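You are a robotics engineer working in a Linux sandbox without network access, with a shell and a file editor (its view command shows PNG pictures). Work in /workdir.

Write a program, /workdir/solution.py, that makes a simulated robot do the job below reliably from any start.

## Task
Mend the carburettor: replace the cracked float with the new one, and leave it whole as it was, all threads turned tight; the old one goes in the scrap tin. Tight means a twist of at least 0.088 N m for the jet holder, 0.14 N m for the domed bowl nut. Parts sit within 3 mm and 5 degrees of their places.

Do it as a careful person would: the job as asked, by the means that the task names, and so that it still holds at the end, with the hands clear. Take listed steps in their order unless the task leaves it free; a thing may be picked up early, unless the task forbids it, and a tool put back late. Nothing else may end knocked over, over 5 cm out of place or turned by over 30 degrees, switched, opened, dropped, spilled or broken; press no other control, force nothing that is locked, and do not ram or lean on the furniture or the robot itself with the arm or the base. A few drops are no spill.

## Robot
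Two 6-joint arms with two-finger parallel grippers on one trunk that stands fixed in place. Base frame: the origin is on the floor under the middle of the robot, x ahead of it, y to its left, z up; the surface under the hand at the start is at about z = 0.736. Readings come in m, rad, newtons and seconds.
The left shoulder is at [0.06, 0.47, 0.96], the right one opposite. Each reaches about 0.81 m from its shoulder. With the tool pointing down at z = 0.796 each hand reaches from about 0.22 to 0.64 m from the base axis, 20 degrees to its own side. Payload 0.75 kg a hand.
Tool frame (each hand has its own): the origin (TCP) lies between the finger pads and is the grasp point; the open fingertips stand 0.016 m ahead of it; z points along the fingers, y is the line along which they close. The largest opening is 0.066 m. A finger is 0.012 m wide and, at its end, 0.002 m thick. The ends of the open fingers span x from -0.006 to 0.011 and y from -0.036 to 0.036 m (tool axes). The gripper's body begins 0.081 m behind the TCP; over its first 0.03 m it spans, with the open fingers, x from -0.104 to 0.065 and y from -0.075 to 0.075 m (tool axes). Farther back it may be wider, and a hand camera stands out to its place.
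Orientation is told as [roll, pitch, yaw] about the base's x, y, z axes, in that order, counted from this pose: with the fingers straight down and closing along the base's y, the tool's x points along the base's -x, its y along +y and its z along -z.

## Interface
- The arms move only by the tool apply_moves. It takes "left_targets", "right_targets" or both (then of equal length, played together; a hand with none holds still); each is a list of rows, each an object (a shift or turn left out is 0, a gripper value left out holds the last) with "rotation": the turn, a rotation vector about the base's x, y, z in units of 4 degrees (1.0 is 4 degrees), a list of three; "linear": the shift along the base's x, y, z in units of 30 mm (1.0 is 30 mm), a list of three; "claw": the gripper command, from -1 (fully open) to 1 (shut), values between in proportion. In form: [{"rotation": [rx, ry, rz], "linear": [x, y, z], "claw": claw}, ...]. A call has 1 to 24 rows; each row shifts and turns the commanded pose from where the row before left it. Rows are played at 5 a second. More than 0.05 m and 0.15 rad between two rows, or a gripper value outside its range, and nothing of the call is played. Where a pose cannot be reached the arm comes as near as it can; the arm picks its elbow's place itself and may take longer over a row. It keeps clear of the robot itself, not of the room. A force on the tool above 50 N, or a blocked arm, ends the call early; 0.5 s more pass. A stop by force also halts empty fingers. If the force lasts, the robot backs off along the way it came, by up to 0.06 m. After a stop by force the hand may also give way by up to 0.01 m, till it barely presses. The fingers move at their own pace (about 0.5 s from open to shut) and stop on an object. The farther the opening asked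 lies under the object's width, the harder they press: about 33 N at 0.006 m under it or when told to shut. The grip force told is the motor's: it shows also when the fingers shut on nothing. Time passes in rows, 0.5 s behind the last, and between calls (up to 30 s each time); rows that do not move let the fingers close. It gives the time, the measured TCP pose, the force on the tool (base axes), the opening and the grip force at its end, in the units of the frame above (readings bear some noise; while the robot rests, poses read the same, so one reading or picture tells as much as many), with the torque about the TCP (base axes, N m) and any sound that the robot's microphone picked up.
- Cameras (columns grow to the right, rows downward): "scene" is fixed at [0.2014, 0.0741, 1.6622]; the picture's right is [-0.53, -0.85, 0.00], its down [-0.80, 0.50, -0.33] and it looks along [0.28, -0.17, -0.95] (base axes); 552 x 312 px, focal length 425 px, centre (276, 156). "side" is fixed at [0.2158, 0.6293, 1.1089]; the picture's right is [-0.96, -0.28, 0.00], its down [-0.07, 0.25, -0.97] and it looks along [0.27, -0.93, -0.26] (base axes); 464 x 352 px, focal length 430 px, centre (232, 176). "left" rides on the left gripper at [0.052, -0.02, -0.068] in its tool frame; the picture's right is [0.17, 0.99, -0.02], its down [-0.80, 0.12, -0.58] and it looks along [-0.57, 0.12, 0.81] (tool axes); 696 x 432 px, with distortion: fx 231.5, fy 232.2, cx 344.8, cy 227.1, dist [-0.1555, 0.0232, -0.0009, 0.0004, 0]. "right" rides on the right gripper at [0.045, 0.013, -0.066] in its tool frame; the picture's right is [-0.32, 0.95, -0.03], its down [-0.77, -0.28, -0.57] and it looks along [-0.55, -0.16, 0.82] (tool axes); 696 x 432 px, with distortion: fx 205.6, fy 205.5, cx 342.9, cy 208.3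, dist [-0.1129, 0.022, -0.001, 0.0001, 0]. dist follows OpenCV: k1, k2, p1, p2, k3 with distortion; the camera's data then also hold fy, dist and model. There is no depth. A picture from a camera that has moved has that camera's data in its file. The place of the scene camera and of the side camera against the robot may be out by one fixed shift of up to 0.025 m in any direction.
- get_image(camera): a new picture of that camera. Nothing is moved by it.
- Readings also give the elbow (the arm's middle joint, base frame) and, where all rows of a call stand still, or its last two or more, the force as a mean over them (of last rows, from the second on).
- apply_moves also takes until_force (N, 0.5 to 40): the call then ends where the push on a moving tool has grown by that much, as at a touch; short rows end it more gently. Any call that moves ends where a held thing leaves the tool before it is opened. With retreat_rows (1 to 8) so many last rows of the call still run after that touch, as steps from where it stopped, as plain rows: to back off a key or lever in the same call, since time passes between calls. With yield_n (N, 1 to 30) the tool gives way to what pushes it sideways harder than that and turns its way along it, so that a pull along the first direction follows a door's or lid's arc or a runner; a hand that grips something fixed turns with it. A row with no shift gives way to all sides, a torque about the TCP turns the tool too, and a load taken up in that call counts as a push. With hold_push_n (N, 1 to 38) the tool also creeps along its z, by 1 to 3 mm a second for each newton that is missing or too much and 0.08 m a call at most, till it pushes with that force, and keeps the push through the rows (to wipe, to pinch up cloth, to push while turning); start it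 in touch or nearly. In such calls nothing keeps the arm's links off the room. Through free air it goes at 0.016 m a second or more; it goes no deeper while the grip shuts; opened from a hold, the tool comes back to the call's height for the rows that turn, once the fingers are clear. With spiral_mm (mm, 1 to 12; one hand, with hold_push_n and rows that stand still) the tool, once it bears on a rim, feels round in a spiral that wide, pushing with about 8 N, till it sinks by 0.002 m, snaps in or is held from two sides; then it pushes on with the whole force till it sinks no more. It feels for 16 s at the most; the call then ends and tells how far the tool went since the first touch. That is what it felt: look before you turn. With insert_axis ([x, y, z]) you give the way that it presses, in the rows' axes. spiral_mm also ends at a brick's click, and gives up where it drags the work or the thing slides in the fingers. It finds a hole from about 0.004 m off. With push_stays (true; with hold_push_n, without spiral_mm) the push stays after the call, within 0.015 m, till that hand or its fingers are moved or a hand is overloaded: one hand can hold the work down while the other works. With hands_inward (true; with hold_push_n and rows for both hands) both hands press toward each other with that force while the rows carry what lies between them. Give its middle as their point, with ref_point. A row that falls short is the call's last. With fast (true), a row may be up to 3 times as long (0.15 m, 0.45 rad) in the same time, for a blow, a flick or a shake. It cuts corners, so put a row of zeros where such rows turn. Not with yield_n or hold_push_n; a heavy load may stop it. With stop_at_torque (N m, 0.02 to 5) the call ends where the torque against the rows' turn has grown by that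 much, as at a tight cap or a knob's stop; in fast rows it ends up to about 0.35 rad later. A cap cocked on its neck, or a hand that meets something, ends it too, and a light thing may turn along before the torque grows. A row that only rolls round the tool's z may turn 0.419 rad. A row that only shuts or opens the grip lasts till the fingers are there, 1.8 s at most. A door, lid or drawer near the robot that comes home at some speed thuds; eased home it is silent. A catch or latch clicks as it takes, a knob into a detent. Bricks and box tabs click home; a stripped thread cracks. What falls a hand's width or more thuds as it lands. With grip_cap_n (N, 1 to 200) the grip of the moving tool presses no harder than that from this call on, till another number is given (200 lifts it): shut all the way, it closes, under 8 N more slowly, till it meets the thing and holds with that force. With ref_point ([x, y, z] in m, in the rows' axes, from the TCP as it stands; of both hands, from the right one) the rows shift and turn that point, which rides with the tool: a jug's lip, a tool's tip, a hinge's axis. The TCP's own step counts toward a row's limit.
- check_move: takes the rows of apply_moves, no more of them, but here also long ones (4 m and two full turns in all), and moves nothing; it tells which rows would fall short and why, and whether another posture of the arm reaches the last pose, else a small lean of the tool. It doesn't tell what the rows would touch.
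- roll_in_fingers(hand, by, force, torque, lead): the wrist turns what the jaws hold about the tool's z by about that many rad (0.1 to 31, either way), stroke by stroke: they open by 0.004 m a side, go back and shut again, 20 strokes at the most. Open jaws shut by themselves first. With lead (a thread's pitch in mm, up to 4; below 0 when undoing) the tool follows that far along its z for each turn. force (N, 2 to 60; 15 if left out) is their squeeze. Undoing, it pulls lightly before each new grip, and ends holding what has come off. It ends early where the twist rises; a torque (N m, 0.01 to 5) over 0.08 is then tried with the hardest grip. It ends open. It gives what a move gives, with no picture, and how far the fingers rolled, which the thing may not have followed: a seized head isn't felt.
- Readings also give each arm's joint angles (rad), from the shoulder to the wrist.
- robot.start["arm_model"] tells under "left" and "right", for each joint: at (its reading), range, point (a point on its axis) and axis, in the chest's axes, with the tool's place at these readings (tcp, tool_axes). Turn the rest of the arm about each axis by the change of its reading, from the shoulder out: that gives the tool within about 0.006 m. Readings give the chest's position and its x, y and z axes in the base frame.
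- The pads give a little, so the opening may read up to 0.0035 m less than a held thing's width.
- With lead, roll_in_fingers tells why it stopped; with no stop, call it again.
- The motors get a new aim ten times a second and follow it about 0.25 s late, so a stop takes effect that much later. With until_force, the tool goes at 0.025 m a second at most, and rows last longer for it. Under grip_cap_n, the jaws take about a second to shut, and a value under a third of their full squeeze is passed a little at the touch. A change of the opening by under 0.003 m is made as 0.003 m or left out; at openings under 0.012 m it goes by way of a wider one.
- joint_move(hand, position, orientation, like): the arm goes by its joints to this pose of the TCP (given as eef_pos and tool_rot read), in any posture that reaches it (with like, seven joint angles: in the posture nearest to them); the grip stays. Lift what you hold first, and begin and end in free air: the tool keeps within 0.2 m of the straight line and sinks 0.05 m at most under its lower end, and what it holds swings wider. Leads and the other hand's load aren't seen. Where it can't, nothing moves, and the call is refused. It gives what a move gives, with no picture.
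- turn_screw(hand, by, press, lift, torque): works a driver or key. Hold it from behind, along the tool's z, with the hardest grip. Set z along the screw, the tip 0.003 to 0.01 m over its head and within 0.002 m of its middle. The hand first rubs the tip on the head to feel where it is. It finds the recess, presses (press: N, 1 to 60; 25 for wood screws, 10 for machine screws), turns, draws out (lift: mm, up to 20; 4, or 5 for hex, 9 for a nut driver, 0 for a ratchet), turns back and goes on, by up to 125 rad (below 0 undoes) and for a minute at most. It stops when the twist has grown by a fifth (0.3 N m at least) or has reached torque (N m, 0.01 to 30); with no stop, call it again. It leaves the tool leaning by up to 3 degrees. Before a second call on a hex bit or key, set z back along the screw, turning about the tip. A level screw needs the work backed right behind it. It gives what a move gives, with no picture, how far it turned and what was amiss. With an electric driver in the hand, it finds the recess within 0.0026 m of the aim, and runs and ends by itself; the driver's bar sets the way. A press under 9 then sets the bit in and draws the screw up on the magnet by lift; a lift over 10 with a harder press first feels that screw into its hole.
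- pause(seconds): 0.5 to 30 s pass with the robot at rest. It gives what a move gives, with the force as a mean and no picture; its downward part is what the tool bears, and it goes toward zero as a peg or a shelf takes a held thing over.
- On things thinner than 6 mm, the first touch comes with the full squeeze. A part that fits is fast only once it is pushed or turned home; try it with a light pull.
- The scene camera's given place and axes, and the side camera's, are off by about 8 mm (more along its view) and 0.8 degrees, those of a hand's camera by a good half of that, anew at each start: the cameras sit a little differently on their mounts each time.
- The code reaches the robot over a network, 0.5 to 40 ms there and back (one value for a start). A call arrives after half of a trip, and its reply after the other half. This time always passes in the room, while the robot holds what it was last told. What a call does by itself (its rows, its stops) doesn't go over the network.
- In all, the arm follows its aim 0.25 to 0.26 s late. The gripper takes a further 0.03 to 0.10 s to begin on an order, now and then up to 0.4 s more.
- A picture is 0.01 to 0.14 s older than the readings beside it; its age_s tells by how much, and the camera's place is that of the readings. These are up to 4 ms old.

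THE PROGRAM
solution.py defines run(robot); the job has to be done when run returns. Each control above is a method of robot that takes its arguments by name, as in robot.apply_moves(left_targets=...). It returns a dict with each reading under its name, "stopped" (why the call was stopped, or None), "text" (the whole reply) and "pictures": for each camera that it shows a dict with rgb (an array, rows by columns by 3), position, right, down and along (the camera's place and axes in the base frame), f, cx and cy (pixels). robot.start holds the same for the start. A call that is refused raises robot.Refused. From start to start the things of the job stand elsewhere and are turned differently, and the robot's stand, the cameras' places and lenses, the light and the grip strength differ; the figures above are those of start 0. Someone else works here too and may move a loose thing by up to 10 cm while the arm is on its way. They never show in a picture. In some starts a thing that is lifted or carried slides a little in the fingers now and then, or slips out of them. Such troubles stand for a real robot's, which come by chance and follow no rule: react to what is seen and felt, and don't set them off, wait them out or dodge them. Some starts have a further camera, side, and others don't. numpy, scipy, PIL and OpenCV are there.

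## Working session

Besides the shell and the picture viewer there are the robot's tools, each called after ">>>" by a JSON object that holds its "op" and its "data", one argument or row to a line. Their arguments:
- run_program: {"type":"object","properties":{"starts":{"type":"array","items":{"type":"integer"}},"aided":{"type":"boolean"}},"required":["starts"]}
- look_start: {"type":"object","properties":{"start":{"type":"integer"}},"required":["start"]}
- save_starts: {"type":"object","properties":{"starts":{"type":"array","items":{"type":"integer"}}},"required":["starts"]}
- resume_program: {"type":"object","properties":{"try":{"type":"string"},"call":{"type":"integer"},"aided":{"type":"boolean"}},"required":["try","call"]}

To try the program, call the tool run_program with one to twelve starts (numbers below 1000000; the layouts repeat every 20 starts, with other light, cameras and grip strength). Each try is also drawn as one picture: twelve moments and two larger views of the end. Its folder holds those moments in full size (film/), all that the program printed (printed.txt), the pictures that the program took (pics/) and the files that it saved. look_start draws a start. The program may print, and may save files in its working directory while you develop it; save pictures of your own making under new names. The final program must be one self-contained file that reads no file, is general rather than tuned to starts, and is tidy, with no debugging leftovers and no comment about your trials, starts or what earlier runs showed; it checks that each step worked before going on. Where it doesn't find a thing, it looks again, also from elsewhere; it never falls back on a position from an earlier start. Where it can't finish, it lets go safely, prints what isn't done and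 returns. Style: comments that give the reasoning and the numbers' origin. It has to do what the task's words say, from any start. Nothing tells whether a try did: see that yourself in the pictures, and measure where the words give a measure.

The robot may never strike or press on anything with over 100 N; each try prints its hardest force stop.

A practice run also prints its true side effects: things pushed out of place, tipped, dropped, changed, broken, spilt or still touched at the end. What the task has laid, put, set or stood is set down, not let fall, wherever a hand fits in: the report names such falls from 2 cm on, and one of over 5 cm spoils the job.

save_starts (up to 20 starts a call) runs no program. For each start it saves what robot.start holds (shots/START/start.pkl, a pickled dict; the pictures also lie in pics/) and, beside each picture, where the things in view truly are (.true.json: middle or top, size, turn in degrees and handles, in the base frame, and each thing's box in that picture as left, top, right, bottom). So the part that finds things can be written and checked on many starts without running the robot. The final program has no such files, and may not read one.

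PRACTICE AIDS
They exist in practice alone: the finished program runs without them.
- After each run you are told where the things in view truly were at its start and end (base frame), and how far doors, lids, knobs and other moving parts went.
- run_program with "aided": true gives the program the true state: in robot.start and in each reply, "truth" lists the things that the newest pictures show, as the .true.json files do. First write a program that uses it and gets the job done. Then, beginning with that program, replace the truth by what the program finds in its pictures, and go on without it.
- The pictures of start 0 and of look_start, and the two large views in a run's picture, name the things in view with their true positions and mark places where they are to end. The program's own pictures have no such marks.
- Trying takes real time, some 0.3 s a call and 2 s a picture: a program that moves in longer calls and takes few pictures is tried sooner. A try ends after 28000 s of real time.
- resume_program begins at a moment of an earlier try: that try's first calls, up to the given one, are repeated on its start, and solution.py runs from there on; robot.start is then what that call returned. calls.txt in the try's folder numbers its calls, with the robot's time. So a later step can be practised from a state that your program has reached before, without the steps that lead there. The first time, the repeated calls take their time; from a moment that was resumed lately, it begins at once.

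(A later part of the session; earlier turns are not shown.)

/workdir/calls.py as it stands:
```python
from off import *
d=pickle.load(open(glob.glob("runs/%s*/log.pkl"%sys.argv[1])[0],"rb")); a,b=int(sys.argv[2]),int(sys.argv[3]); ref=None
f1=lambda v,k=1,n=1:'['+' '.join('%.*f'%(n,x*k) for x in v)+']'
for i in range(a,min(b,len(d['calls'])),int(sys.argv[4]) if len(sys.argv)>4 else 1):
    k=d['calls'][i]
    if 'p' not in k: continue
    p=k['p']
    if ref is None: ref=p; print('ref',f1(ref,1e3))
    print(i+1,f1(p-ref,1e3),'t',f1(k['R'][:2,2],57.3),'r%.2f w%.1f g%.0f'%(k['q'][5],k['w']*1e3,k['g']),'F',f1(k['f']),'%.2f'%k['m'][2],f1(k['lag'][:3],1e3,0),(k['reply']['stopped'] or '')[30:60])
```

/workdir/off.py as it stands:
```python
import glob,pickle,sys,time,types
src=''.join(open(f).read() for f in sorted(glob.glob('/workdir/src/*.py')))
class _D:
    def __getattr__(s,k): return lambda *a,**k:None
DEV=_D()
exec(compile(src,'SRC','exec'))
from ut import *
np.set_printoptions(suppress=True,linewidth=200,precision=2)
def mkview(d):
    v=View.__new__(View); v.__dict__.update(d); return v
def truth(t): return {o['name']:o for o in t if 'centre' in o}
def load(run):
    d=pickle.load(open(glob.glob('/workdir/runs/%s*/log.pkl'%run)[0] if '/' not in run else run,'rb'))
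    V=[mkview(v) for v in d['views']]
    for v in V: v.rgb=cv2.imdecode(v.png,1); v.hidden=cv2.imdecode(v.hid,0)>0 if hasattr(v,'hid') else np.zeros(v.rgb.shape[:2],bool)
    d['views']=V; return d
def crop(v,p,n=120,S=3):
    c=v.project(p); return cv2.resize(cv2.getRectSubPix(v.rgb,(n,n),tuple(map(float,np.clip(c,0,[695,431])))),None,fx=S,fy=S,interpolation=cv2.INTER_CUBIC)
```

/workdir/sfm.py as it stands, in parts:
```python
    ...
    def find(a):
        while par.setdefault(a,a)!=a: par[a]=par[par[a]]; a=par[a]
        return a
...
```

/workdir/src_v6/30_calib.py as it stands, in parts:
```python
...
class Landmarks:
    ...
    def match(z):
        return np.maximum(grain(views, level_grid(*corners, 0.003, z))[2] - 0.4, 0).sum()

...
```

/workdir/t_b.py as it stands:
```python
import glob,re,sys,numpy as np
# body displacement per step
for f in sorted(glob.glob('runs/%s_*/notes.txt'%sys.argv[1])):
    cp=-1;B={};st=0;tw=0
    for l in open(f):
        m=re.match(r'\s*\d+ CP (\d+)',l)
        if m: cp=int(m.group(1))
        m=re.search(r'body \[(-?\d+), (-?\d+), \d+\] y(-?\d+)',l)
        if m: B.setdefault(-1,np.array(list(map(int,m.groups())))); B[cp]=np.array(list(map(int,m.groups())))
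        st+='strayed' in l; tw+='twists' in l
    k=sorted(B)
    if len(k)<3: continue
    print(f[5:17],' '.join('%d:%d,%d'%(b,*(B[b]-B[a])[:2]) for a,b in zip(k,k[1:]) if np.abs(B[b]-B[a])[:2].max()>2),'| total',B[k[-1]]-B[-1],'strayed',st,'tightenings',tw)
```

>>> {"op": "run_program", "data": {
  "starts": [302,304,306,307,310,312,313,319,209,215,300,318],
  "aided": true
}}

```text
start 302: the program ran to its end; ended at 3446 s after 2797 calls; force stops 0; side effects: none; picture: runs/032_start302/film.png
truly, at the start (base frame, m): carburettor body middle [0.345, -0.001, 0.817], turned -79.0 degrees; float middle [0.404, -0.256, 0.762], turned -23.0 degrees; float bowl middle [0.345, -0.001, 0.854], turned -79.0 degrees; red fibre washer middle [0.345, -0.001, 0.879], turned -79.0 degrees; domed bowl nut middle [0.345, -0.001, 0.888], turned -79.0 degrees; scrap tin top [0.479, 0.072, 0.75], turned -102.0 degrees; scrap tin middle [0.479, 0.072, 0.758], turned -102.0 degrees; carburettor parts board middle [0.451, -0.285, 0.754], turned -85.0 degrees
truly, at the end (base frame, m): carburettor body middle [0.352, -0.006, 0.817], turned -91.0 degrees; float middle [0.351, -0.006, 0.841], turned -9.0 degrees; float bowl middle [0.352, -0.006, 0.854], turned -90.0 degrees; jet holder middle [0.352, -0.006, 0.865], turned 84.0 degrees; domed bowl nut middle [0.352, -0.006, 0.888], turned -91.0 degrees; cracked float middle [0.479, 0.07, 0.758], turned -80.0 degrees; scrap tin top [0.479, 0.072, 0.75], turned -102.0 degrees; carburettor parts board middle [0.451, -0.285, 0.754], turned -85.0 degrees

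start 304: the program ran to its end; ended at 3154 s after 2574 calls; force stops 0; side effects: none; picture: runs/032_start304/film.png
truly, at the start (base frame, m): carburettor body middle [0.373, -0.107, 0.82], turned -83.0 degrees; float middle [0.325, -0.29, 0.765], turned 153.0 degrees; float bowl middle [0.373, -0.107, 0.857], turned -83.0 degrees; red fibre washer middle [0.373, -0.107, 0.883], turned -83.0 degrees; domed bowl nut middle [0.373, -0.107, 0.891], turned -83.0 degrees; scrap tin top [0.386, 0.045, 0.753], turned -83.0 degrees; scrap tin middle [0.386, 0.045, 0.761], turned -83.0 degrees; carburettor parts board middle [0.328, -0.345, 0.757], turned -103.0 degrees; carburettor leaflet middle [0.71, -0.144, 0.881], turned -108.0 degrees
truly, at the end (base frame, m): carburettor body middle [0.375, -0.112, 0.82], turned -87.0 degrees; float middle [0.375, -0.111, 0.844], turned 163.0 degrees; float bowl middle [0.375, -0.112, 0.857], turned -87.0 degrees; red fibre washer middle [0.376, -0.112, 0.883], turned -89.0 degrees; domed bowl nut middle [0.375, -0.112, 0.891], turned -44.0 degrees; cracked float middle [0.382, 0.046, 0.761], turned -59.0 degrees; scrap tin top [0.385, 0.045, 0.753], turned -83.0 degrees; carburettor parts board middle [0.329, -0.344, 0.757], turned -103.0 degrees

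start 306: the simulator could not run this start; take another

start 307: the program ran to its end; ended at 3995 s after 3210 calls; force stops 0; side effects: none; picture: runs/032_start307/film.png
truly, at the start (base frame, m): carburettor body middle [0.338, 0.016, 0.807], turned -63.0 degrees; float middle [0.369, -0.182, 0.753], turned 152.0 degrees; float bowl middle [0.338, 0.016, 0.842], turned -63.0 degrees; red fibre washer middle [0.338, 0.016, 0.867], turned -63.0 degrees; domed bowl nut middle [0.338, 0.016, 0.876], turned -63.0 degrees; scrap tin top [0.474, 0.079, 0.742], turned -78.0 degrees; carburettor parts board middle [0.442, -0.231, 0.745], turned -87.0 degrees; scrap tin middle [0.474, 0.079, 0.75], turned -78.0 degrees
truly, at the end (base frame, m): carburettor body middle [0.327, 0.034, 0.807], turned -67.0 degrees; float middle [0.327, 0.034, 0.83], turned 169.0 degrees; float bowl middle [0.327, 0.034, 0.842], turned -73.0 degrees; red fibre washer middle [0.327, 0.033, 0.867], turned -76.0 degrees; domed bowl nut middle [0.327, 0.034, 0.876], turned 117.0 degrees; cracked float middle [0.476, 0.076, 0.75], turned -28.0 degrees; scrap tin top [0.474, 0.079, 0.742], turned -78.0 degrees; carburettor parts board middle [0.443, -0.23, 0.745], turned -88.0 degrees

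start 310: the program ran to its end; ended at 3316 s after 2696 calls; force stops 0; side effects: none; picture: runs/032_start310/film.png
truly, at the start (base frame, m): carburettor body middle [0.336, -0.048, 0.811], turned -122.0 degrees; float middle [0.314, -0.186, 0.757], turned 8.0 degrees; float bowl middle [0.336, -0.048, 0.847], turned -122.0 degrees; red fibre washer middle [0.336, -0.048, 0.872], turned -122.0 degrees; domed bowl nut middle [0.336, -0.048, 0.881], turned -122.0 degrees; scrap tin top [0.452, 0.036, 0.745], turned -123.0 degrees; carburettor parts board middle [0.316, -0.298, 0.749], turned -112.0 degrees; scrap tin middle [0.452, 0.036, 0.754], turned -123.0 degrees; carburettor leaflet middle [0.7, -0.09, 0.874], turned -102.0 degrees
truly, at the end (base frame, m): carburettor body middle [0.335, -0.05, 0.811], turned -124.0 degrees; float middle [0.335, -0.05, 0.834], turned 129.0 degrees; float bowl middle [0.335, -0.051, 0.847], turned -118.0 degrees; red fibre washer middle [0.335, -0.05, 0.872], turned -112.0 degrees; jet holder middle [0.335, -0.05, 0.858], turned -132.0 degrees; domed bowl nut middle [0.335, -0.05, 0.881], turned 2.0 degrees; cracked float middle [0.454, 0.036, 0.753], turned -142.0 degrees; scrap tin top [0.452, 0.036, 0.745], turned -123.0 degrees; carburettor parts board middle [0.316, -0.297, 0.749], turned -112.0 degrees

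start 312: the program ran to its end; ended at 3731 s after 2986 calls; force stops 0; side effects: none; picture: runs/032_start312/film.png
truly, at the start (base frame, m): carburettor body middle [0.389, -0.08, 0.815], turned -106.0 degrees; float middle [0.275, -0.209, 0.758], turned 126.0 degrees; float bowl middle [0.389, -0.08, 0.852], turned -106.0 degrees; red fibre washer middle [0.389, -0.08, 0.878], turned -106.0 degrees; domed bowl nut middle [0.389, -0.08, 0.887], turned -106.0 degrees; scrap tin top [0.413, 0.06, 0.745], turned -70.0 degrees; scrap tin middle [0.413, 0.06, 0.753], turned -70.0 degrees; carburettor parts board middle [0.263, -0.278, 0.75], turned -102.0 degrees; carburettor leaflet middle [0.687, -0.121, 0.874], turned -84.0 degrees
truly, at the end (base frame, m): carburettor body middle [0.391, -0.09, 0.815], turned -115.0 degrees; float middle [0.391, -0.09, 0.838], turned 110.0 degrees; float bowl middle [0.391, -0.09, 0.852], turned -106.0 degrees; red fibre washer middle [0.391, -0.09, 0.878], turned -114.0 degrees; domed bowl nut middle [0.391, -0.09, 0.887], turned 16.0 degrees; cracked float middle [0.418, 0.054, 0.754], turned -78.0 degrees; scrap tin top [0.413, 0.06, 0.745], turned -70.0 degrees; carburettor parts board middle [0.263, -0.277, 0.75], turned -102.0 degrees

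start 313: the simulator could not run this start; take another

start 319: the simulator could not run this start; take another

start 209: the program did not end by itself; ended at 2530 s after 2001 calls; force stops 0; side effects: none; picture: runs/032_start209/film.png
truly, at the start (base frame, m): carburettor body middle [0.326, -0.106, 0.807], turned -63.0 degrees; float middle [0.386, -0.256, 0.752], turned -34.0 degrees; float bowl middle [0.326, -0.106, 0.843], turned -63.0 degrees; red fibre washer middle [0.326, -0.106, 0.869], turned -63.0 degrees; domed bowl nut middle [0.326, -0.106, 0.878], turned -63.0 degrees; scrap tin top [0.43, 0.067, 0.74], turned -111.0 degrees; scrap tin middle [0.43, 0.067, 0.748], turned -111.0 degrees; carburettor parts board middle [0.395, -0.324, 0.744], turned -93.0 degrees
truly, at the end (base frame, m): carburettor body middle [0.326, -0.106, 0.807], turned -63.0 degrees; float middle [0.327, -0.105, 0.83], turned -14.0 degrees; baffle plate middle [0.326, -0.105, 0.845], turned -61.0 degrees; float bowl middle [0.321, -0.487, 0.76], turned -121.0 degrees; red fibre washer middle [0.428, -0.488, 0.738], turned -118.0 degrees; jet holder middle [0.442, -0.384, 0.748], turned 111.0 degrees; domed bowl nut middle [0.43, -0.317, 0.751], turned -68.0 degrees; cracked float middle [0.433, 0.064, 0.748], turned -45.0 degrees; scrap tin top [0.43, 0.067, 0.74], turned -111.0 degrees; carburettor parts board middle [0.399, -0.323, 0.744], turned -93.0 degrees

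start 215: the program ran to its end; ended at 3876 s after 2979 calls; force stops 0; side effects: none; picture: runs/032_start215/film.png
truly, at the start (base frame, m): carburettor body middle [0.371, -0.155, 0.813], turned -82.0 degrees; float middle [0.346, -0.294, 0.759], turned 3.0 degrees; float bowl middle [0.371, -0.155, 0.849], turned -82.0 degrees; red fibre washer middle [0.371, -0.155, 0.874], turned -82.0 degrees; domed bowl nut middle [0.371, -0.155, 0.883], turned -82.0 degrees; scrap tin top [0.4, -0.022, 0.747], turned -106.0 degrees; scrap tin middle [0.4, -0.022, 0.755], turned -106.0 degrees; carburettor parts board middle [0.371, -0.391, 0.751], turned -94.0 degrees; carburettor leaflet middle [0.708, -0.121, 0.876], turned -95.0 degrees
truly, at the end (base frame, m): carburettor body middle [0.374, -0.157, 0.813], turned -79.0 degrees; float middle [0.375, -0.156, 0.836], turned 132.0 degrees; float bowl middle [0.375, -0.157, 0.849], turned -79.0 degrees; red fibre washer middle [0.375, -0.156, 0.874], turned -73.0 degrees; domed bowl nut middle [0.374, -0.157, 0.883], turned -162.0 degrees; cracked float middle [0.401, -0.021, 0.755], turned -74.0 degrees; scrap tin top [0.4, -0.022, 0.747], turned -106.0 degrees; carburettor parts board middle [0.372, -0.391, 0.751], turned -94.0 degrees

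start 300: the program ran to its end; ended at 3670 s after 2990 calls; force stops 0; side effects: none; picture: runs/032_start300/film.png
truly, at the start (base frame, m): carburettor body middle [0.418, -0.059, 0.809], turned -107.0 degrees; float middle [0.272, -0.254, 0.752], turned -121.0 degrees; float bowl middle [0.418, -0.059, 0.846], turned -107.0 degrees; red fibre washer middle [0.418, -0.059, 0.872], turned -107.0 degrees; domed bowl nut middle [0.418, -0.059, 0.881], turned -107.0 degrees; scrap tin top [0.491, 0.059, 0.74], turned -85.0 degrees; scrap tin middle [0.491, 0.059, 0.749], turned -85.0 degrees; carburettor parts board middle [0.321, -0.283, 0.744], turned -104.0 degrees
truly, at the end (base frame, m): carburettor body middle [0.421, -0.067, 0.809], turned -114.0 degrees; float middle [0.421, -0.067, 0.833], turned -124.0 degrees; float bowl middle [0.421, -0.067, 0.846], turned -119.0 degrees; red fibre washer middle [0.421, -0.067, 0.872], turned -117.0 degrees; jet holder middle [0.421, -0.067, 0.857], turned 156.0 degrees; domed bowl nut middle [0.421, -0.067, 0.881], turned 10.0 degrees; cracked float middle [0.492, 0.056, 0.748], turned -111.0 degrees; scrap tin top [0.491, 0.059, 0.74], turned -85.0 degrees; carburettor parts board middle [0.321, -0.283, 0.744], turned -104.0 degrees

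start 318: the program ran to its end; ended at 3791 s after 2955 calls; force stops 0; side effects: none; picture: runs/032_start318/film.png
truly, at the start (base frame, m): carburettor body middle [0.328, 0.002, 0.8], turned -86.0 degrees; float middle [0.383, -0.324, 0.746], turned -82.0 degrees; float bowl middle [0.328, 0.002, 0.835], turned -86.0 degrees; red fibre washer middle [0.328, 0.002, 0.859], turned -86.0 degrees; domed bowl nut middle [0.328, 0.002, 0.868], turned -86.0 degrees; scrap tin top [0.51, 0.049, 0.735], turned -121.0 degrees; scrap tin middle [0.51, 0.049, 0.743], turned -121.0 degrees; carburettor parts board middle [0.44, -0.296, 0.738], turned -90.0 degrees
truly, at the end (base frame, m): carburettor body middle [0.316, 0.018, 0.8], turned -95.0 degrees; float bowl middle [0.317, 0.018, 0.835], turned -95.0 degrees; red fibre washer middle [0.317, 0.018, 0.859], turned -89.0 degrees; domed bowl nut middle [0.316, 0.018, 0.868], turned -72.0 degrees; cracked float middle [0.511, 0.048, 0.743], turned -69.0 degrees; scrap tin top [0.511, 0.049, 0.735], turned -121.0 degrees; carburettor parts board middle [0.44, -0.296, 0.738], turned -90.0 degrees
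```

```bash
cd /workdir; free -g; nproc; ls runs/032_start209 runs/032_start306 runs/032_start313; tail -5 runs/032_start209/printed.txt; tail -4 runs/032_start209/calls.txt | cut -c1-250; dmesg 2>/dev/null | tail -5; for s in 302 304 307 310 312 215 300 318; do echo == $s; grep -E "MISHAP|STOP|RESURVEY|twists|END|fallen" runs/032_start$s/notes.txt | cut -c1-150; done; python3 t_b.py 032
```

```text
               total        used        free      shared  buff/cache   available
Mem:               3           0           3           0           0           3
Swap:              0           0           0
2
runs/032_start209:
calls.txt
film
film.png
pics
printed.txt
solution.py

runs/032_start306:
pics
printed.txt
solution.py

runs/032_start313:
pics
printed.txt
solution.py
1998 2525.6 s apply_moves
1999 2529.2 s apply_moves
2000 2530.3 s apply_moves
2001 2530.3 s get_image
== 302
1945 twists [0.13 0.21 0.2  0.12 0.27 0.29]
2768 twists [0.11 0.14 0.14 0.17 0.19 0.2  0.23 0.29 0.3 ]
2797 END 0
== 304
1868 twists [0.18 0.2  0.25]
2545 twists [0.14 0.17 0.17 0.22 0.25 0.21 0.17 0.32 0.26]
2574 END 0
== 307
1226 MISHAP the fingers did not get round the cracked float [328.44  26.52 829.38]
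2182 twists [0.16 0.21 0.23]
2225 MISHAP the bowl has been moved [431.77 379.46 800.33]
2259 fallen 0.6083 [0.47 0.45 0.74] [0. 0. 1.] upright 0.6083 else 0.3099
3183 twists [0.28 0.29 0.32]
3210 END 0
== 310
1896 twists [0.22 0.25 0.32]
2169 MISHAP the washer has been moved [ 439.37 -377.77  764.41]
2667 twists [0.12 0.14 0.14 0.19 0.18 0.23 0.3  0.26]
2696 END 0
== 312
1143 STOP stopped in row 1 (left hand): the held thing left the tool; the commanded pose is now the measured one
1144 MISHAP the left arm was stopped on its way [395.61 -82.12 842.77]
1591 MISHAP the baffle has been moved [ 404.13 -349.34  771.43]
1624 fallen 0.9847 [ 0.38 -0.43  0.75] [0. 0. 1.] upright 0.9847 else 0.7011
2151 twists [0.24 0.26 0.3 ]
2953 twists [0.11 0.16 0.15 0.21 0.24 0.26 0.27]
2986 END 0
== 215
  56 RESURVEY the carburettor was not found
 112 RESURVEY the carburettor was not found
1432 MISHAP the baffle has been moved [270.45   2.28 768.94]
1470 fallen 0.9791 [ 0.3  -0.06  0.75] [0. 0. 1.] upright 0.9791 else 0.7719
1914 twists [0.19 0.24 0.26]
2953 twists [0.18 0.18 0.18 0.24 0.29 0.29]
2979 END 0
== 300
1545 STOP stopped in row 9 (right hand): the held thing left the tool; the commanded pose is now the measured one
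1546 MISHAP the baffle slipped out of the fingers [ 445.   -130.05  935.03]
1587 fallen 0.9583 [ 0.46 -0.15  0.74] [0. 0. 1.] upright 0.9583 else 0.77
2173 twists [0.16 0.17 0.18 0.27]
2957 twists [0.17 0.23 0.2  0.24 0.25 0.27]
2990 END 0
== 318
 880 STOP stopped in row 14 (left hand): the held thing left the tool; the commanded pose is now the measured one
 881 MISHAP the jet holder slipped out of the fingers [321.57 200.67 767.7 ]
 917 fallen 0.5748 [0.32 0.2  0.73] [0. 0. 1.] upright 0.5748 else 0.4524
1514 STOP stopped in row 2 (left hand): the held thing left the tool; the commanded pose is now the measured one
1515 MISHAP the baffle slipped out of the fingers [445.59 177.92 744.43]
1550 fallen 1.011 [0.44 0.18 0.73] [0. 0. 1.] upright 1.011 else 0.7503
2062 twists [0.21 0.2  0.32]
2930 twists [0.15 0.17 0.18 0.21 0.24 0.25 0.31]
2955 END 0
032_start215 9:5,0 | total [ 3 -2  3] strayed 0 tightenings 2
032_start300 11:3,-7 | total [ 3 -8 -8] strayed 0 tightenings 2
032_start302 11:7,-3 | total [  7  -5 -13] strayed 0 tightenings 2
032_start304 11:2,-3 | total [ 2 -5 -4] strayed 0 tightenings 2
032_start307 8:-5,5 11:-3,5 | total [-11  15  -7] strayed 0 tightenings 2
032_start310  | total [-1 -2 -2] strayed 0 tightenings 2
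032_start312 8:-1,-5 11:2,-5 | total [  2 -10 -10] strayed 0 tightenings 2
032_start318 8:-4,5 11:-6,8 | total [-11  13  -9] strayed 0 tightenings 2
```

```bash
cd /workdir && sed -n 60,146p src/10_core.py; cat src/30_calib.py; head -30 runs/032_start215/notes.txt | cut -c1-200
```

```text
        self.axes = self.signs[:, None] * unit(np.array(model["axis"])[MOVING] @ chest_axes)
        self.tcp = chest + np.array(model["tcp"]) @ chest_axes
        self.tool = Rotation.from_matrix((np.array(model["tool_axes"]) @ chest_axes).T).as_matrix()
        self.shoulder, self.origin = self.points[1], np.zeros(3)

    def move(self, shift):
        """Shift the whole chain; origin keeps where the frame of the readings then lies."""
        self.points, self.tcp, self.origin = self.points + shift, self.tcp + shift, self.origin + shift

    def chain(self, q):
        """TCP position, tool axes and Jacobian at the joint angles q."""
        R, t, axes, points = np.eye(3), np.zeros(3), [], []
        for axis, point, angle in zip(self.axes, self.points, q - self.rest):
            axes.append(R @ axis)
            points.append(R @ point + t)
            step = turn(axis * angle)
            t, R = t + R @ (point - step @ point), R @ step
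        p, axes = R @ self.tcp + t, np.array(axes)
        return p, R @ self.tool, np.vstack([np.cross(axes, p - np.array(points)).T, axes.T])

    def pose(self, q):
        return self.chain(q)[:2]

    def allows(self, q):
        """Whether these angles are in range and clear of the straight wrist, where the arm would flip."""
        return bool(np.all((q > self.limits[:, 0]) & (q < self.limits[:, 1])) and q[4] > 0.15)

    def solve(self, p, R, seed):
        """Joint angles nearest to seed for a pose, or None where it is out of reach."""
        q = np.array(seed, float)
        for _ in range(40):
            at, axes, J = self.chain(q)
            error = np.r_[p - at, turn_between(axes, R)]
            if np.abs(error).max() < 1e-6:
                return q
            step = np.linalg.solve(J.T @ J + 1e-6 * np.eye(6), J.T @ error)
            q += step * min(1.0, 0.4 / np.abs(step).max())
            q[2] = max(q[2], 0.01)          # the elbow never bends backwards
        return None

    def posture(self, p, R):
        """Joint angles for a pose with the elbow up and the wrist unflipped, or None."""
        heading = np.arctan2(*(p - self.shoulder)[1::-1])
        across = R[:, 1] @ turn(UP * heading)
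        return self.solve(p, R, [heading, 0.4, 1.4, 0.0, 1.3, np.arctan2(across[0], across[1])])


class View:
    """A picture with its camera's place (C) and axes (columns of R: right, down, along)."""

    def __init__(self, picture):
        self.rgb = picture["rgb"]
        self.K = np.array([[picture["f"], 0, picture["cx"]],
                           [0, picture.get("fy", picture["f"]), picture["cy"]], [0, 0, 1.0]])
        self.dist = np.array(picture.get("dist", np.zeros(5)), float)
        self.C = np.array(picture["position"], float)
        axes = np.array([picture["right"], picture["down"], picture["along"]])
        self.R = Rotation.from_matrix(axes.T).as_matrix()

    def project(self, points):
        """Pixels of points; those behind or far beside the lens land outside the picture."""
        local = (np.asarray(points) - self.C) @ self.R
        depth = np.maximum(local[..., 2], 1e-4)
        x, y = local[..., 0] / depth, local[..., 1] / depth
        k1, k2, p1, p2, k3 = self.dist
        # Past the angle where it stops growing, the lens polynomial would fold points back into the picture.
        trial = np.linspace(0, 9, 91)
        widest = trial[1 + trial * (3 * k1 + trial * (5 * k2 + trial * 7 * k3)) < 0.1].min(initial=9.0)
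        r2 = np.minimum(x * x + y * y, widest)
        gain = 1 + r2 * (k1 + r2 * (k2 + r2 * k3))
        u = x * gain + 2 * p1 * x * y + p2 * (r2 + 2 * x * x)
        v = y * gain + p1 * (r2 + 2 * y * y) + 2 * p2 * x * y
        pixels = np.stack([u, v], -1) * np.diag(self.K)[:2] + self.K[:2, 2]
        return np.where((r2 < widest)[..., None], pixels, -1000.0)

    def undistort(self, pixels):
        pixels = np.array(pixels, float).reshape(-1, 1, 2)
        return cv2.undistortPointsIter(pixels, self.K, self.dist, None, None, (3, 60, 1e-9))[:, 0]

    def rays(self, pixels):
        flat = self.undistort(pixels)
        return unit(np.c_[flat, np.ones(len(flat))] @ self.R.T)

    def on_level(self, pixels, z):
        rays = self.rays(pixels)
        return self.C + rays * (z - self.C[2]) / rays[:, 2:]


# ---------------------------------------------------------------- self-calibration

def feature_tracks(views):
    """View number, point number and undistorted place of SIFT points that three or more views agree on."""
    sift = cv2.SIFT_create(1500, contrastThreshold=0.006, edgeThreshold=12, enable_precise_upscale=True)
    places, looks = [], []
    for view in views:
        grey = cv2.cvtColor(view.rgb, cv2.COLOR_RGB2GRAY)
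        keys, descriptors = sift.detectAndCompute(grey, (~view.hidden).astype(np.uint8))
        places.append(view.undistort([key.pt for key in keys]))
        looks.append(np.sqrt(descriptors / descriptors.sum(1, keepdims=True)))
    first = np.cumsum([0] + [len(flat) for flat in places])
    links = []
    for i, j in itertools.combinations(range(len(views)), 2):
        gap = 1 - looks[i] @ looks[j].T
        nearest = np.partition(gap, 1, axis=1)
        a = np.flatnonzero(nearest[:, 0] < 0.62 * nearest[:, 1])      # Lowe's ratio, squared
        b = gap[a].argmin(1)
        if len(a) >= 20:
            _, fits = cv2.findEssentialMat(places[i][a], places[j][b], np.eye(3), cv2.RANSAC, 0.99, 0.004)
            if fits is not None and fits.sum() >= 16:
                links += zip(first[i] + a[fits[:, 0] > 0], first[j] + b[fits[:, 0] > 0])
    if len(links) < 200:
        raise Trouble("the hand camera shows too little detail to calibrate the arm")
    graph = coo_matrix((np.ones(len(links)), tuple(np.array(links).T)), shape=(first[-1],) * 2)
    track = connected_components(graph, directed=False)[1]
    seen_in = np.repeat(np.arange(len(views)), np.diff(first))
    counts = np.zeros((track.max() + 1, len(views)))
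    np.add.at(counts, (track, seen_in), 1)
    keep = ((counts.sum(1) >= 3) & (counts.max(1) == 1))[track]
    return seen_in[keep], np.unique(track[keep], return_inverse=True)[1], np.vstack(places)[keep]


def meet(origins, rays, groups):
    """For each group of rays, the point nearest to all of them."""
    across = np.eye(3) - rays[:, :, None] * rays[:, None, :]
    A, b = np.zeros((groups.max() + 1, 3, 3)) + 1e-9 * np.eye(3), np.zeros((groups.max() + 1, 3, 1))
    np.add.at(A, groups, across)
    np.add.at(b, groups, across @ origins[:, :, None])
    return np.linalg.solve(A, b)[:, :, 0]


class Landmarks:
    """Feature points seen in several views, and what they say about the cameras' poses."""

    def __init__(self, views):
        self.views = views
        cam, point, flat = feature_tracks(views)
        C, R = np.array([v.C for v in views])[cam], np.array([v.R for v in views])[cam]
        rays = unit(np.einsum("nij,nj->ni", R, np.c_[flat, np.ones(len(flat))]))
        sight = meet(C, rays, point)[point] - C
        # Keep points 0.12 to 0.9 m away whose rays meet within the 6 degrees that the readings may be off.
        odd = (np.sum(unit(sight) * rays, 1) < np.cos(0.1)) | (norm(sight) < 0.12) | (norm(sight) > 0.9)
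        keep = np.bincount(point, odd)[point] == 0
        self.cam, self.flat = cam[keep], flat[keep]
        self.point = np.unique(point[keep], return_inverse=True)[1]
        self.X = meet(C[keep], rays[keep], self.point)

    def equations(self, tolerance):
        """Normal equations in each camera's shift and turn, the points eliminated (Schur complement)."""
        views, cam, point, n = self.views, self.cam, self.point, len(self.views)
        C, R = np.array([v.C for v in views])[cam], np.array([v.R for v in views])[cam]
        to_pixels = views[0].K[0, 0] / (1 + 0.25 * np.sum(self.flat ** 2, 1))     # the lens shrinks the rim
        for _ in range(3):                                  # the points follow the cameras first
            sight = self.X[point] - C
            local = np.einsum("nji,nj->ni", R, sight)
            seen = local[:, :2] / local[:, 2:]
            miss = (seen - self.flat) * to_pixels[:, None]
            weight = 1 / 0.3 / np.hypot(1, norm(miss) / tolerance)                # SIFT is good to 0.3 px
            lens = np.dstack([np.tile(np.eye(2), (len(cam), 1, 1)), -seen])
            JX = lens @ R.transpose(0, 2, 1) * (weight * to_pixels / local[:, 2])[:, None, None]
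            JC = np.dstack([-JX, np.cross(JX, sight[:, None])])
            r = (miss * weight[:, None])[:, :, None]
            U, gC = np.zeros((n, 6, 6)), np.zeros((n, 6, 1))
            V, gX = np.zeros((len(self.X), 3, 3)) + 100 * np.eye(3), np.zeros((len(self.X), 3, 1))
            for total, index, A, B in ((U, cam, JC, JC), (gC, cam, JC, r), (V, point, JX, JX), (gX, point, JX, r)):
                np.add.at(total, index, A.transpose(0, 2, 1) @ B)
            self.X = self.X - np.linalg.solve(V, gX)[:, :, 0]
        self.miss = np.median(norm(miss))
        W = np.zeros((len(self.X), n, 6, 3))
        W[point, cam] = JC.transpose(0, 2, 1) @ JX
        W = W.reshape(len(self.X), 6 * n, 3)
        WV = W @ np.linalg.inv(V)
        return block_diag(*U) - np.tensordot(WV, W, ([0, 2], [0, 2])), gC.ravel() - (WV @ gX).sum(0)[:, 0]


def level_grid(low, high, step, z):
    """Points of a level plane; rows run along x and columns along y."""
    x, y = np.meshgrid(np.arange(low[0], high[0], step), np.arange(low[1], high[1], step), indexing="ij")
    return np.dstack([x, y, np.full_like(x, z)])


def blur(image, sigma):
    return cv2.GaussianBlur(np.asarray(image, np.float32), (0, 0), sigma)


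def grain(views, grid):
    """Each view's wood grain laid onto a level grid, the others' mean, and how well the two agree locally."""
    def near(image):
        return cv2.blur(image, (17, 17))

    layers = []
    for view in views:
        pixels = view.project(grid).astype(np.float32)
        shade = np.log(cv2.remap(cv2.cvtColor(view.rgb, cv2.COLOR_RGB2GRAY), pixels, None, cv2.INTER_LINEAR) + 5.0)
        free = cv2.erode(cv2.remap((~view.hidden).astype(np.uint8), pixels, None, cv2.INTER_NEAREST), np.ones((9, 9)))
        fine = (blur(shade, 0.8) - blur(shade, 2.2)) * free          # leaves out the arm's soft shadows
        layers.append(fine / np.sqrt(near(fine * fine) + 1e-6))
    layers = np.array(layers)
    others = (layers.sum(0) - layers) / np.maximum((layers != 0).sum(0) - 1, 1).astype(np.float32)
    agreement = [near(a * b) / np.sqrt(near(a * a) * near(b * b) + 0.01) * (a != 0) for a, b in zip(layers, others)]
    return layers, others, np.array(agreement)


def grain_equations(views, grid):
    """Normal equations in each camera's shift and turn that bring the table's grain to match."""
    layers, others, agreement = grain(views, grid)
    weights = np.clip((agreement - 0.45) / 0.35, 0, 1) / 5          # about 5 cells share one sample of noise
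    used = (weights > 0).sum(0) >= 2
    weights, residuals, J = weights[:, used], layers[:, used], []
    residuals = residuals - (weights * residuals).sum(0) / weights.sum(0)
    for view, other in zip(views, others):
        sight = grid[used] - view.C
        slope = np.dstack(np.gradient(other, grid[1, 0, 0] - grid[0, 0, 0]))[used]
        push = np.c_[slope, -np.sum(slope * sight[:, :2], 1) / sight[:, 2]]
        J.append(-np.c_[push, np.cross(sight, push)])
    weighted = [j * w[:, None] for j, w in zip(J, weights)]
    shared = np.hstack(weighted) / np.sqrt(weights.sum(0))[:, None]
    H = block_diag(*[a.T @ j for a, j in zip(weighted, J)]) - shared.T @ shared
    return H, np.concatenate([r @ a for a, r in zip(weighted, residuals)])


def calibrate(arm, views):
    """Find the joints' zero offsets, the camera's mount and the table's height from one hand's views.

    The unknowns x are 6 offsets, the mount's shift and turn, the table's height and, for each view,
    a small shift and turn that stand for the readings' noise. Their spreads follow the robot's data.
    Feature points (mostly on the leaflet) tie the views together; the level table gives the vertical.
    """
    n = len(views)
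    # The gripper rides with the camera: besides the fingers, it is what stays dark in most views.
    brightness = np.percentile([view.rgb.max(2) for view in views], 60, axis=0)
    gripper = ndimage.binary_dilation(views[0].hidden | (brightness < 0.5 * np.percentile(brightness, 75)), iterations=5)
    for view in views:
        view.hidden = gripper
    spread = np.r_[0.003, 0.02, 0.02, [0.06] * 3, [0.006] * 6, 10, ([2e-4] * 3 + [8e-4] * 3) * n]
    x = np.zeros(len(spread))
    places = np.array([view.C[:2] for view in views])
    corners = places.min(0) - [0.02, 0.15], places.max(0) + [0.28, 0.15]

    def mount(x):
        return arm.mount[0] + x[6:9], turn(x[9:12]) @ arm.mount[1]

    def cameras(x):
        place, axes = mount(x)
        poses = [(*arm.kin.pose(view.motors + x[:6]), e) for view, e in zip(views, x[13:].reshape(n, 6))]
        return (np.array([p + R @ place + e[:3] for p, R, e in poses]),
                np.array([turn(e[3:]) @ R @ axes for p, R, e in poses]))

    def match(z):
        return np.maximum(grain(views, level_grid(*corners, 0.003, z))[2] - 0.4, 0).sum()

    landmarks = Landmarks(views)
    for sweep in range(26):
        C, R = cameras(x)
        for view, place, axes in zip(views, C, R):
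            view.C, view.R = place, axes
        M = np.c_[np.zeros((6 * n, 13)), np.eye(6 * n)]         # how the cameras move with x
        for k in range(12):
            C2, R2 = cameras(x + 1e-5 * (np.arange(len(x)) == k))
            M[:, k] = np.c_[C2 - C, Rotation.from_matrix(R2 @ R.transpose(0, 2, 1)).as_rotvec()].ravel() / 1e-5
        H, g = landmarks.equations(max(0.4, 8 * 0.7 ** sweep))  # the tolerance for outliers narrows
        H, g = M.T @ H @ M + np.diag(spread ** -2.0), g @ M + x / spread ** 2
        if sweep == 12:
            x[12] = max(TABLE_ABOUT + np.arange(-0.036, 0.041, 0.004), key=match)
        if sweep >= 12:
            M[2::6, 12] = -1                                    # a higher table is the same as lower cameras
            H_table, g_table = grain_equations(views, level_grid(*corners, 0.002, x[12]))
            H, g = H + M.T @ H_table @ M, g + g_table @ M
        x = x - np.linalg.solve(H, g)
        DEV.sweep(sweep, x, H)  #dev
    DEV.calibrated(arm, x, landmarks, H)  #dev
    if landmarks.miss > 0.8:
        raise Trouble("the calibration of the %s arm does not fit its pictures" % arm.side)
    arm.offsets, arm.mount, arm.table = x[:6], mount(x), x[12]
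    arm.take(arm.reply)

   0 == survey
  56 right carb 0.7111 [ 374.   -160.    873.19] 0.7422 [  2.82   9.06  -0.97 -43.23  -0.5  -19.61]
  56 left carb 0.1716 [ 362.   -110.    897.82] 0.7488 [ 1.64 -3.64 -6.89 13.12 43.25 52.15]
  56 RESURVEY the carburettor was not found
 112 right carb 0.6703 [ 372.  -160.   875.8] 0.7448 [  3.99   4.37   0.09 -42.19   2.99 -18.54]
 112 left carb 0.1836 [ 368.   -100.    902.11] 0.7471 [ 1.69 -3.62 -4.12 12.91 40.73 51.16]
 112 RESURVEY the carburettor was not found
 168 right carb 0.6942 [ 372.   -160.    881.09] 0.7501 [  2.17  -1.33   1.5  -40.09   3.3  -20.63]
 168 left carb 0.6307 [ 368.  -152.   878.6] 0.7476 [ 0.2  -5.54 -2.26 12.2  39.58 50.36]
 181 main right foot [ 373.4  -160.43  750.09] scale 0.9455 share 0.8824
 181 tin 0.9241 [401.4  -28.43 750.09]
 181 float 0.9792 0.4328 [ 346.   -296.43  757.65]
 203 touch [1.2 0.7 -0.3] w0.0 F13 
 242 touch [0.3 -0.0 -4.9] w0.0 F10 
 253 scale 0.9757 camera z 0.8089
 253 CP 0
 266 body [-0.15  0.15  0.28] 0.9516
 266 route right 0 0
 266 == take domed nut
 299 flats [15.  14.6 13.3] 0.1367
 305 nut at [-1.1  -2.2  -2.61] 0.8691
 319 regrip [0.2 -0.2 -0.5] w12.6 F-0 
 322 undone 0.9037 [-1.2 0.8 3.3] w12.6 F8 
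 328 nut at [1.01 2.19 0.02] 0.8995
 342 regrip [-0.0 -0.0 0.9] w12.6 F-0 
 345 undone 1.74 [0.3 0.0 5.2] w12.6 F1 
 351 nut at [-0.51 -0.33  0.19] 0.8607
 361 regrip [0.6 -0.3 1.2] w12.6 F1 
 364 undone 2.571 [0.2 -0.2 6.1] w12.6 F0 
 370 nut at [ 0.29  0.25 -0.22] 0.8389
```

View /workdir/runs/032_start307/film.png

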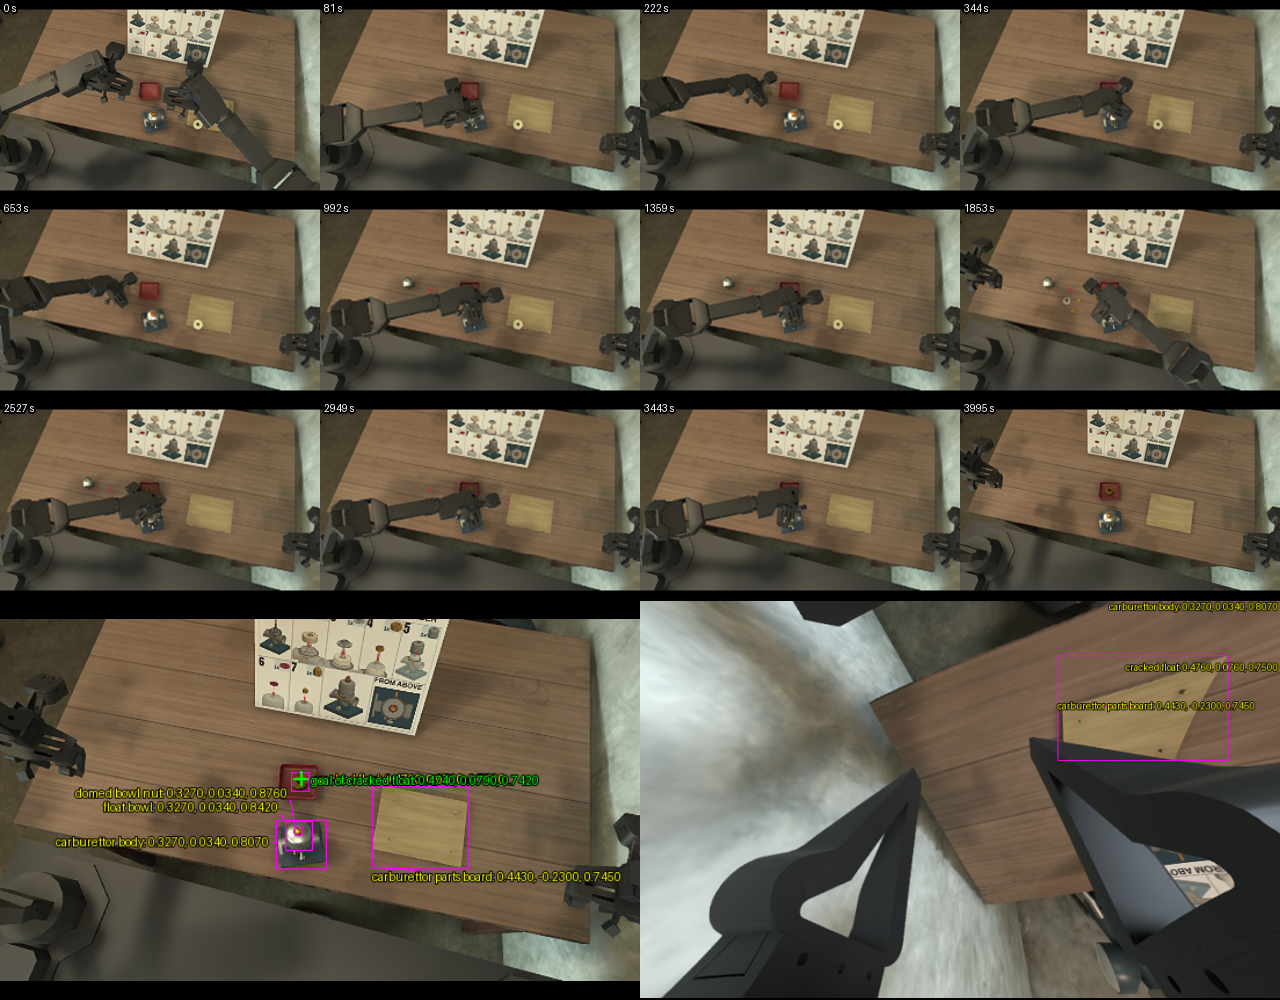

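```bash
cd /workdir && awk '$1>=1140 && $1<=1400' runs/032_start307/notes.txt | cut -c1-170; echo; awk '$1>=1060 && $1<=1300' runs/032_start312/notes.txt | cut -c1-170; python3 calls.py 032_start312 1134 1150
```

```text
1157 body [-0.41  1.01 -0.4 ] 0.8261
1157 route left 0 0.0828
1157 == take cracked float
1226 pre-grip [-1.9 2.0 -0.9] w57.1 F-1 
1226 MISHAP the fingers did not get round the cracked float [328.44  26.52 829.38]
1227      T ttor body [335, 24, 807] y-61 t0 float [369, -182, 753] y152 t0 ked float [335, 24, 830] y-61 t0
1228 released [0.0 0.0 0.0] w65.0 F0 
1266 inspect 0 1 [ 0.2 -1.   0. ]
1266 body [ 0.04 -0.15 -0.6 ] 0.8358
1266 body [-0.01  0.01 -0.4 ] 0.8517
1266 route left 0 0.08124
1266 == take cracked float
1315 pre-grip [-0.3 -0.3 -1.0] w56.0 F1 
1316 gripped [0.7 -1.8 6.0] w42.3 F1 
1317      T ttor body [335, 24, 807] y-61 t0 float [369, -182, 753] y152 t0 ked float [335, 24, 830] y-61 t0
1347 drawn True [0.3 -0.1 0.9] w42.3 F-2 
1348      T ttor body [335, 24, 807] y-61 t0 float [369, -182, 753] y152 t0 ked float [335, 23, 895] y-61 t0
1348 == set cracked float
1355 tin 0.6981 [ 0. -2.  0.]
1361      T ttor body [335, 24, 807] y-61 t0 float [369, -182, 753] y152 t0 ked float [474, 77, 787] y-28 t0
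1393 down [0.5 -0.3 -0.6] w42.3 F9 
1395 released [-0.0 0.1 0.0] w57.4 F1 

1063 body [ 0.3   0.56 -0.79] 0.9551
1063 == take cracked float
1142 pre-grip [-0.9 -0.1 -3.5] w59.1 F1 
1143 STOP stopped in row 1 (left hand): the held thing left the tool; the commanded pose is now the measured one
1144 MISHAP the left arm was stopped on its way [395.61 -82.12 842.77]
1145      T ttor body [390, -80, 815] y-106 t0 float [275, -209, 758] y126 t0 ked float [390, -81, 838] y-106 t0
1146 released [-0.1 -0.0 0.0] w59.3 F-0 
1184 inspect 0 0.9899 [ 0.2 -1.   0. ]
1184 body [-0.13 -0.08 -0.4 ] 0.8098
1184 body [ 0.01  0.02 -0.4 ] 0.8423
1184 route left 0.3491 0.7992
1206 body [ 0.3  -0.18 -0.13] 0.919
1206 == take cracked float
1270 pre-grip [1.6 -1.2 1.5] w60.0 F1 
1271 gripped [2.0 -2.4 10.3] w43.3 F-0 
1272      T ttor body [390, -80, 815] y-106 t0 float [275, -209, 758] y126 t0 ked float [390, -80, 838] y-104 t0
1300 drawn True [1.0 -1.3 2.9] w43.3 F-2 
ref [397.3 -82.5 847.9]
1135 [0.0 0.0 0.0] t [10.2 -16.7] r0.03 w59.1 g0 F [-4.6 8.0 -1.1] 0.03 [-4 -21 3] 
1136 [-0.1 -0.1 0.0] t [10.2 -16.7] r0.03 w59.1 g0 F [-2.2 2.5 0.0] -0.04 [-4 -21 6] 
1137 [-0.1 -0.5 -1.2] t [10.2 -16.8] r0.03 w59.1 g0 F [2.6 -3.3 1.3] -0.07 [-4 -22 6] 
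1138 [-1.3 0.8 -4.5] t [10.1 -16.6] r0.03 w59.1 g0 F [2.2 -4.0 0.7] 0.01 [-4 -22 -3] 
1139 [-1.5 0.7 -4.5] t [10.1 -16.5] r0.03 w59.1 g0 F [0.0 -0.2 -0.3] -0.02 [-3 -25 -2] 
1140 [-2.0 1.0 -4.6] t [10.0 -16.5] r0.03 w59.1 g0 F [0.7 -0.1 0.5] -0.04 [-3 -23 -10] 
1141 [-2.2 0.3 -3.9] t [10.1 -16.5] r0.02 w59.1 g0 F [-3.7 5.5 -1.3] 0.01 [-1 -24 -10] 
1142 [-2.0 0.0 -5.3] t [10.2 -16.6] r0.02 w59.1 g0 F [2.7 -5.4 0.7] 0.00 [-2 -23 -10] 
1143 [-1.5 0.4 -5.1] t [10.3 -16.6] r0.02 w43.3 g10 F [3.5 -6.0 5.3] -0.01 [-2 -22 -12] the held thing left the tool; 
1144 [-1.6 0.4 -5.1] t [10.3 -16.6] r0.02 w43.3 g9 F [-1.9 1.6 2.4] 0.01 [1 -20 -6] 
1146 [-1.7 0.4 -5.1] t [10.3 -16.6] r0.02 w59.3 g0 F [-0.8 2.2 -0.3] 0.00 [1 -19 -6] 
1147 [-1.9 0.6 -7.0] t [10.3 -16.6] r0.02 w59.3 g0 F [1.1 -1.5 -0.6] 0.03 [1 -34 -11] 
1148 [-2.2 1.0 -7.2] t [10.3 -16.5] r0.02 w59.3 g0 F [0.3 -2.7 -2.3] 0.03 [1 -36 -21] 
1149 [-2.6 1.8 -5.4] t [10.0 -16.2] r0.02 w59.3 g0 F [-0.8 1.8 -1.9] 0.02 [1 -40 -18] 
1150 [-2.2 0.7 -2.2] t [10.2 -16.3] r0.02 w59.3 g0 F [-2.3 1.8 -2.1] 0.00 [1 -39 -14] 
```

```bash
cd /workdir && cat > t_slip.py <<'E'
import glob,re,sys
n=0
for f in sorted(glob.glob('runs/0[123]*_*/notes.txt')):
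    if int(f[5:8])<17: continue
    L=open(f).read().splitlines(); tag='';g=0
    for i,l in enumerate(L):
        m=re.match(r'\s*\d+ == (.*)',l)
        if m: tag=m.group(1)
        if ' gripped ' in l or ' regrip ' in l: g=int(l.split()[0])
        if 'MISHAP' in l and 'slipped' in l:
            T=next((x for x in L[i+1:i+3] if '  T ' in x),'')
            print(f[5:17],tag.ljust(16),'+%d'%(int(l.split()[0])-g),re.sub(r'\.\d+','',l[l.find('['):]) if '[' in l else '',re.sub(r' y-?\d+|ttor|,','',T[T.find('T')+1:])[:110])
E
python3 t_slip.py
```

```text
021_start117 take washer      +14 [315 138 889]   body [315 138 817] t0 re washer [314 138 877] t0
021_start5/n take washer      +10 [322 -71 884]   body [317 -75 809] t0 re washer [318 -75 871] t0
024_start102 put baffle       +83 [343 -13 873]   body [345 -1 817] t0 fle plate [346 -2 867] t0
024_start109 put washer       +53 [ 326 -112  873]   body [327 -106 807] t0 re washer [323 -104 877] t88
024_start113 set washer       +22 [ 481  -471  760 ]   body [475 -72 806] t0 re washer [484 -466 736] t0
025_start101 put baffle       +13 [ 491 -156  926] 
025_start112 take washer      +12 [396 -77 886]   body [389 -79 815] t0 re washer [389 -79 878] t0
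025_start113 put washer       +13 [ 483 -178  922]   body [477 -74 806] t0 re washer [475 -229 743] t0
029_start200 take washer      +5 [408 -50 878]   body [418 -59 809] t0 re washer [419 -59 872] t0
029_start200 take washer      +8 [408 -50 880]   body [418 -59 809] t0 re washer [419 -59 872] t0
029_start200 take washer      +10 [409 -49 880 ]   body [418 -59 809] t0 re washer [417 -59 872] t0
029_start201 take washer      +8 [434 -51 874]   body [434 -52 806] t0 re washer [434 -51 870] t0
029_start201 take washer      +7 [434 -50 878]   body [433 -53 806] t0 re washer [433 -52 870] t0
029_start201 take washer      +22 [435 -54  878]   body [433 -53 806] t0 re washer [433 -53 870] t0
029_start211 take washer      +20 [392  -19 868]   body [383 -22 802] t0 re washer [383 -22 864] t0
029_start217 take washer      +13 [310  138  886]   body [312 140 817] t0 re washer [312 139 877] t0
030_start201 take washer      +19  
030_start201 take washer      +24  
030_start201 take washer      +10  
031_start218 put domed nut    +129 [334  16 875.  ]   body [322 14 800] t0  bowl nut [-445 91 3] t107
032_start300 put baffle       +11 [ 445.   -130  935]   body [419 -59 809] t0 fle plate [468 -159 741] t0
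032_start318 set jet holder   +29 [321 200 767 ]   body [326 5 800] t0 et holder [312 194 735] t0
032_start318 pick baffle      +4 [445 177 744]   body [326 5 800] t0 fle plate [436 169 735] t0
```

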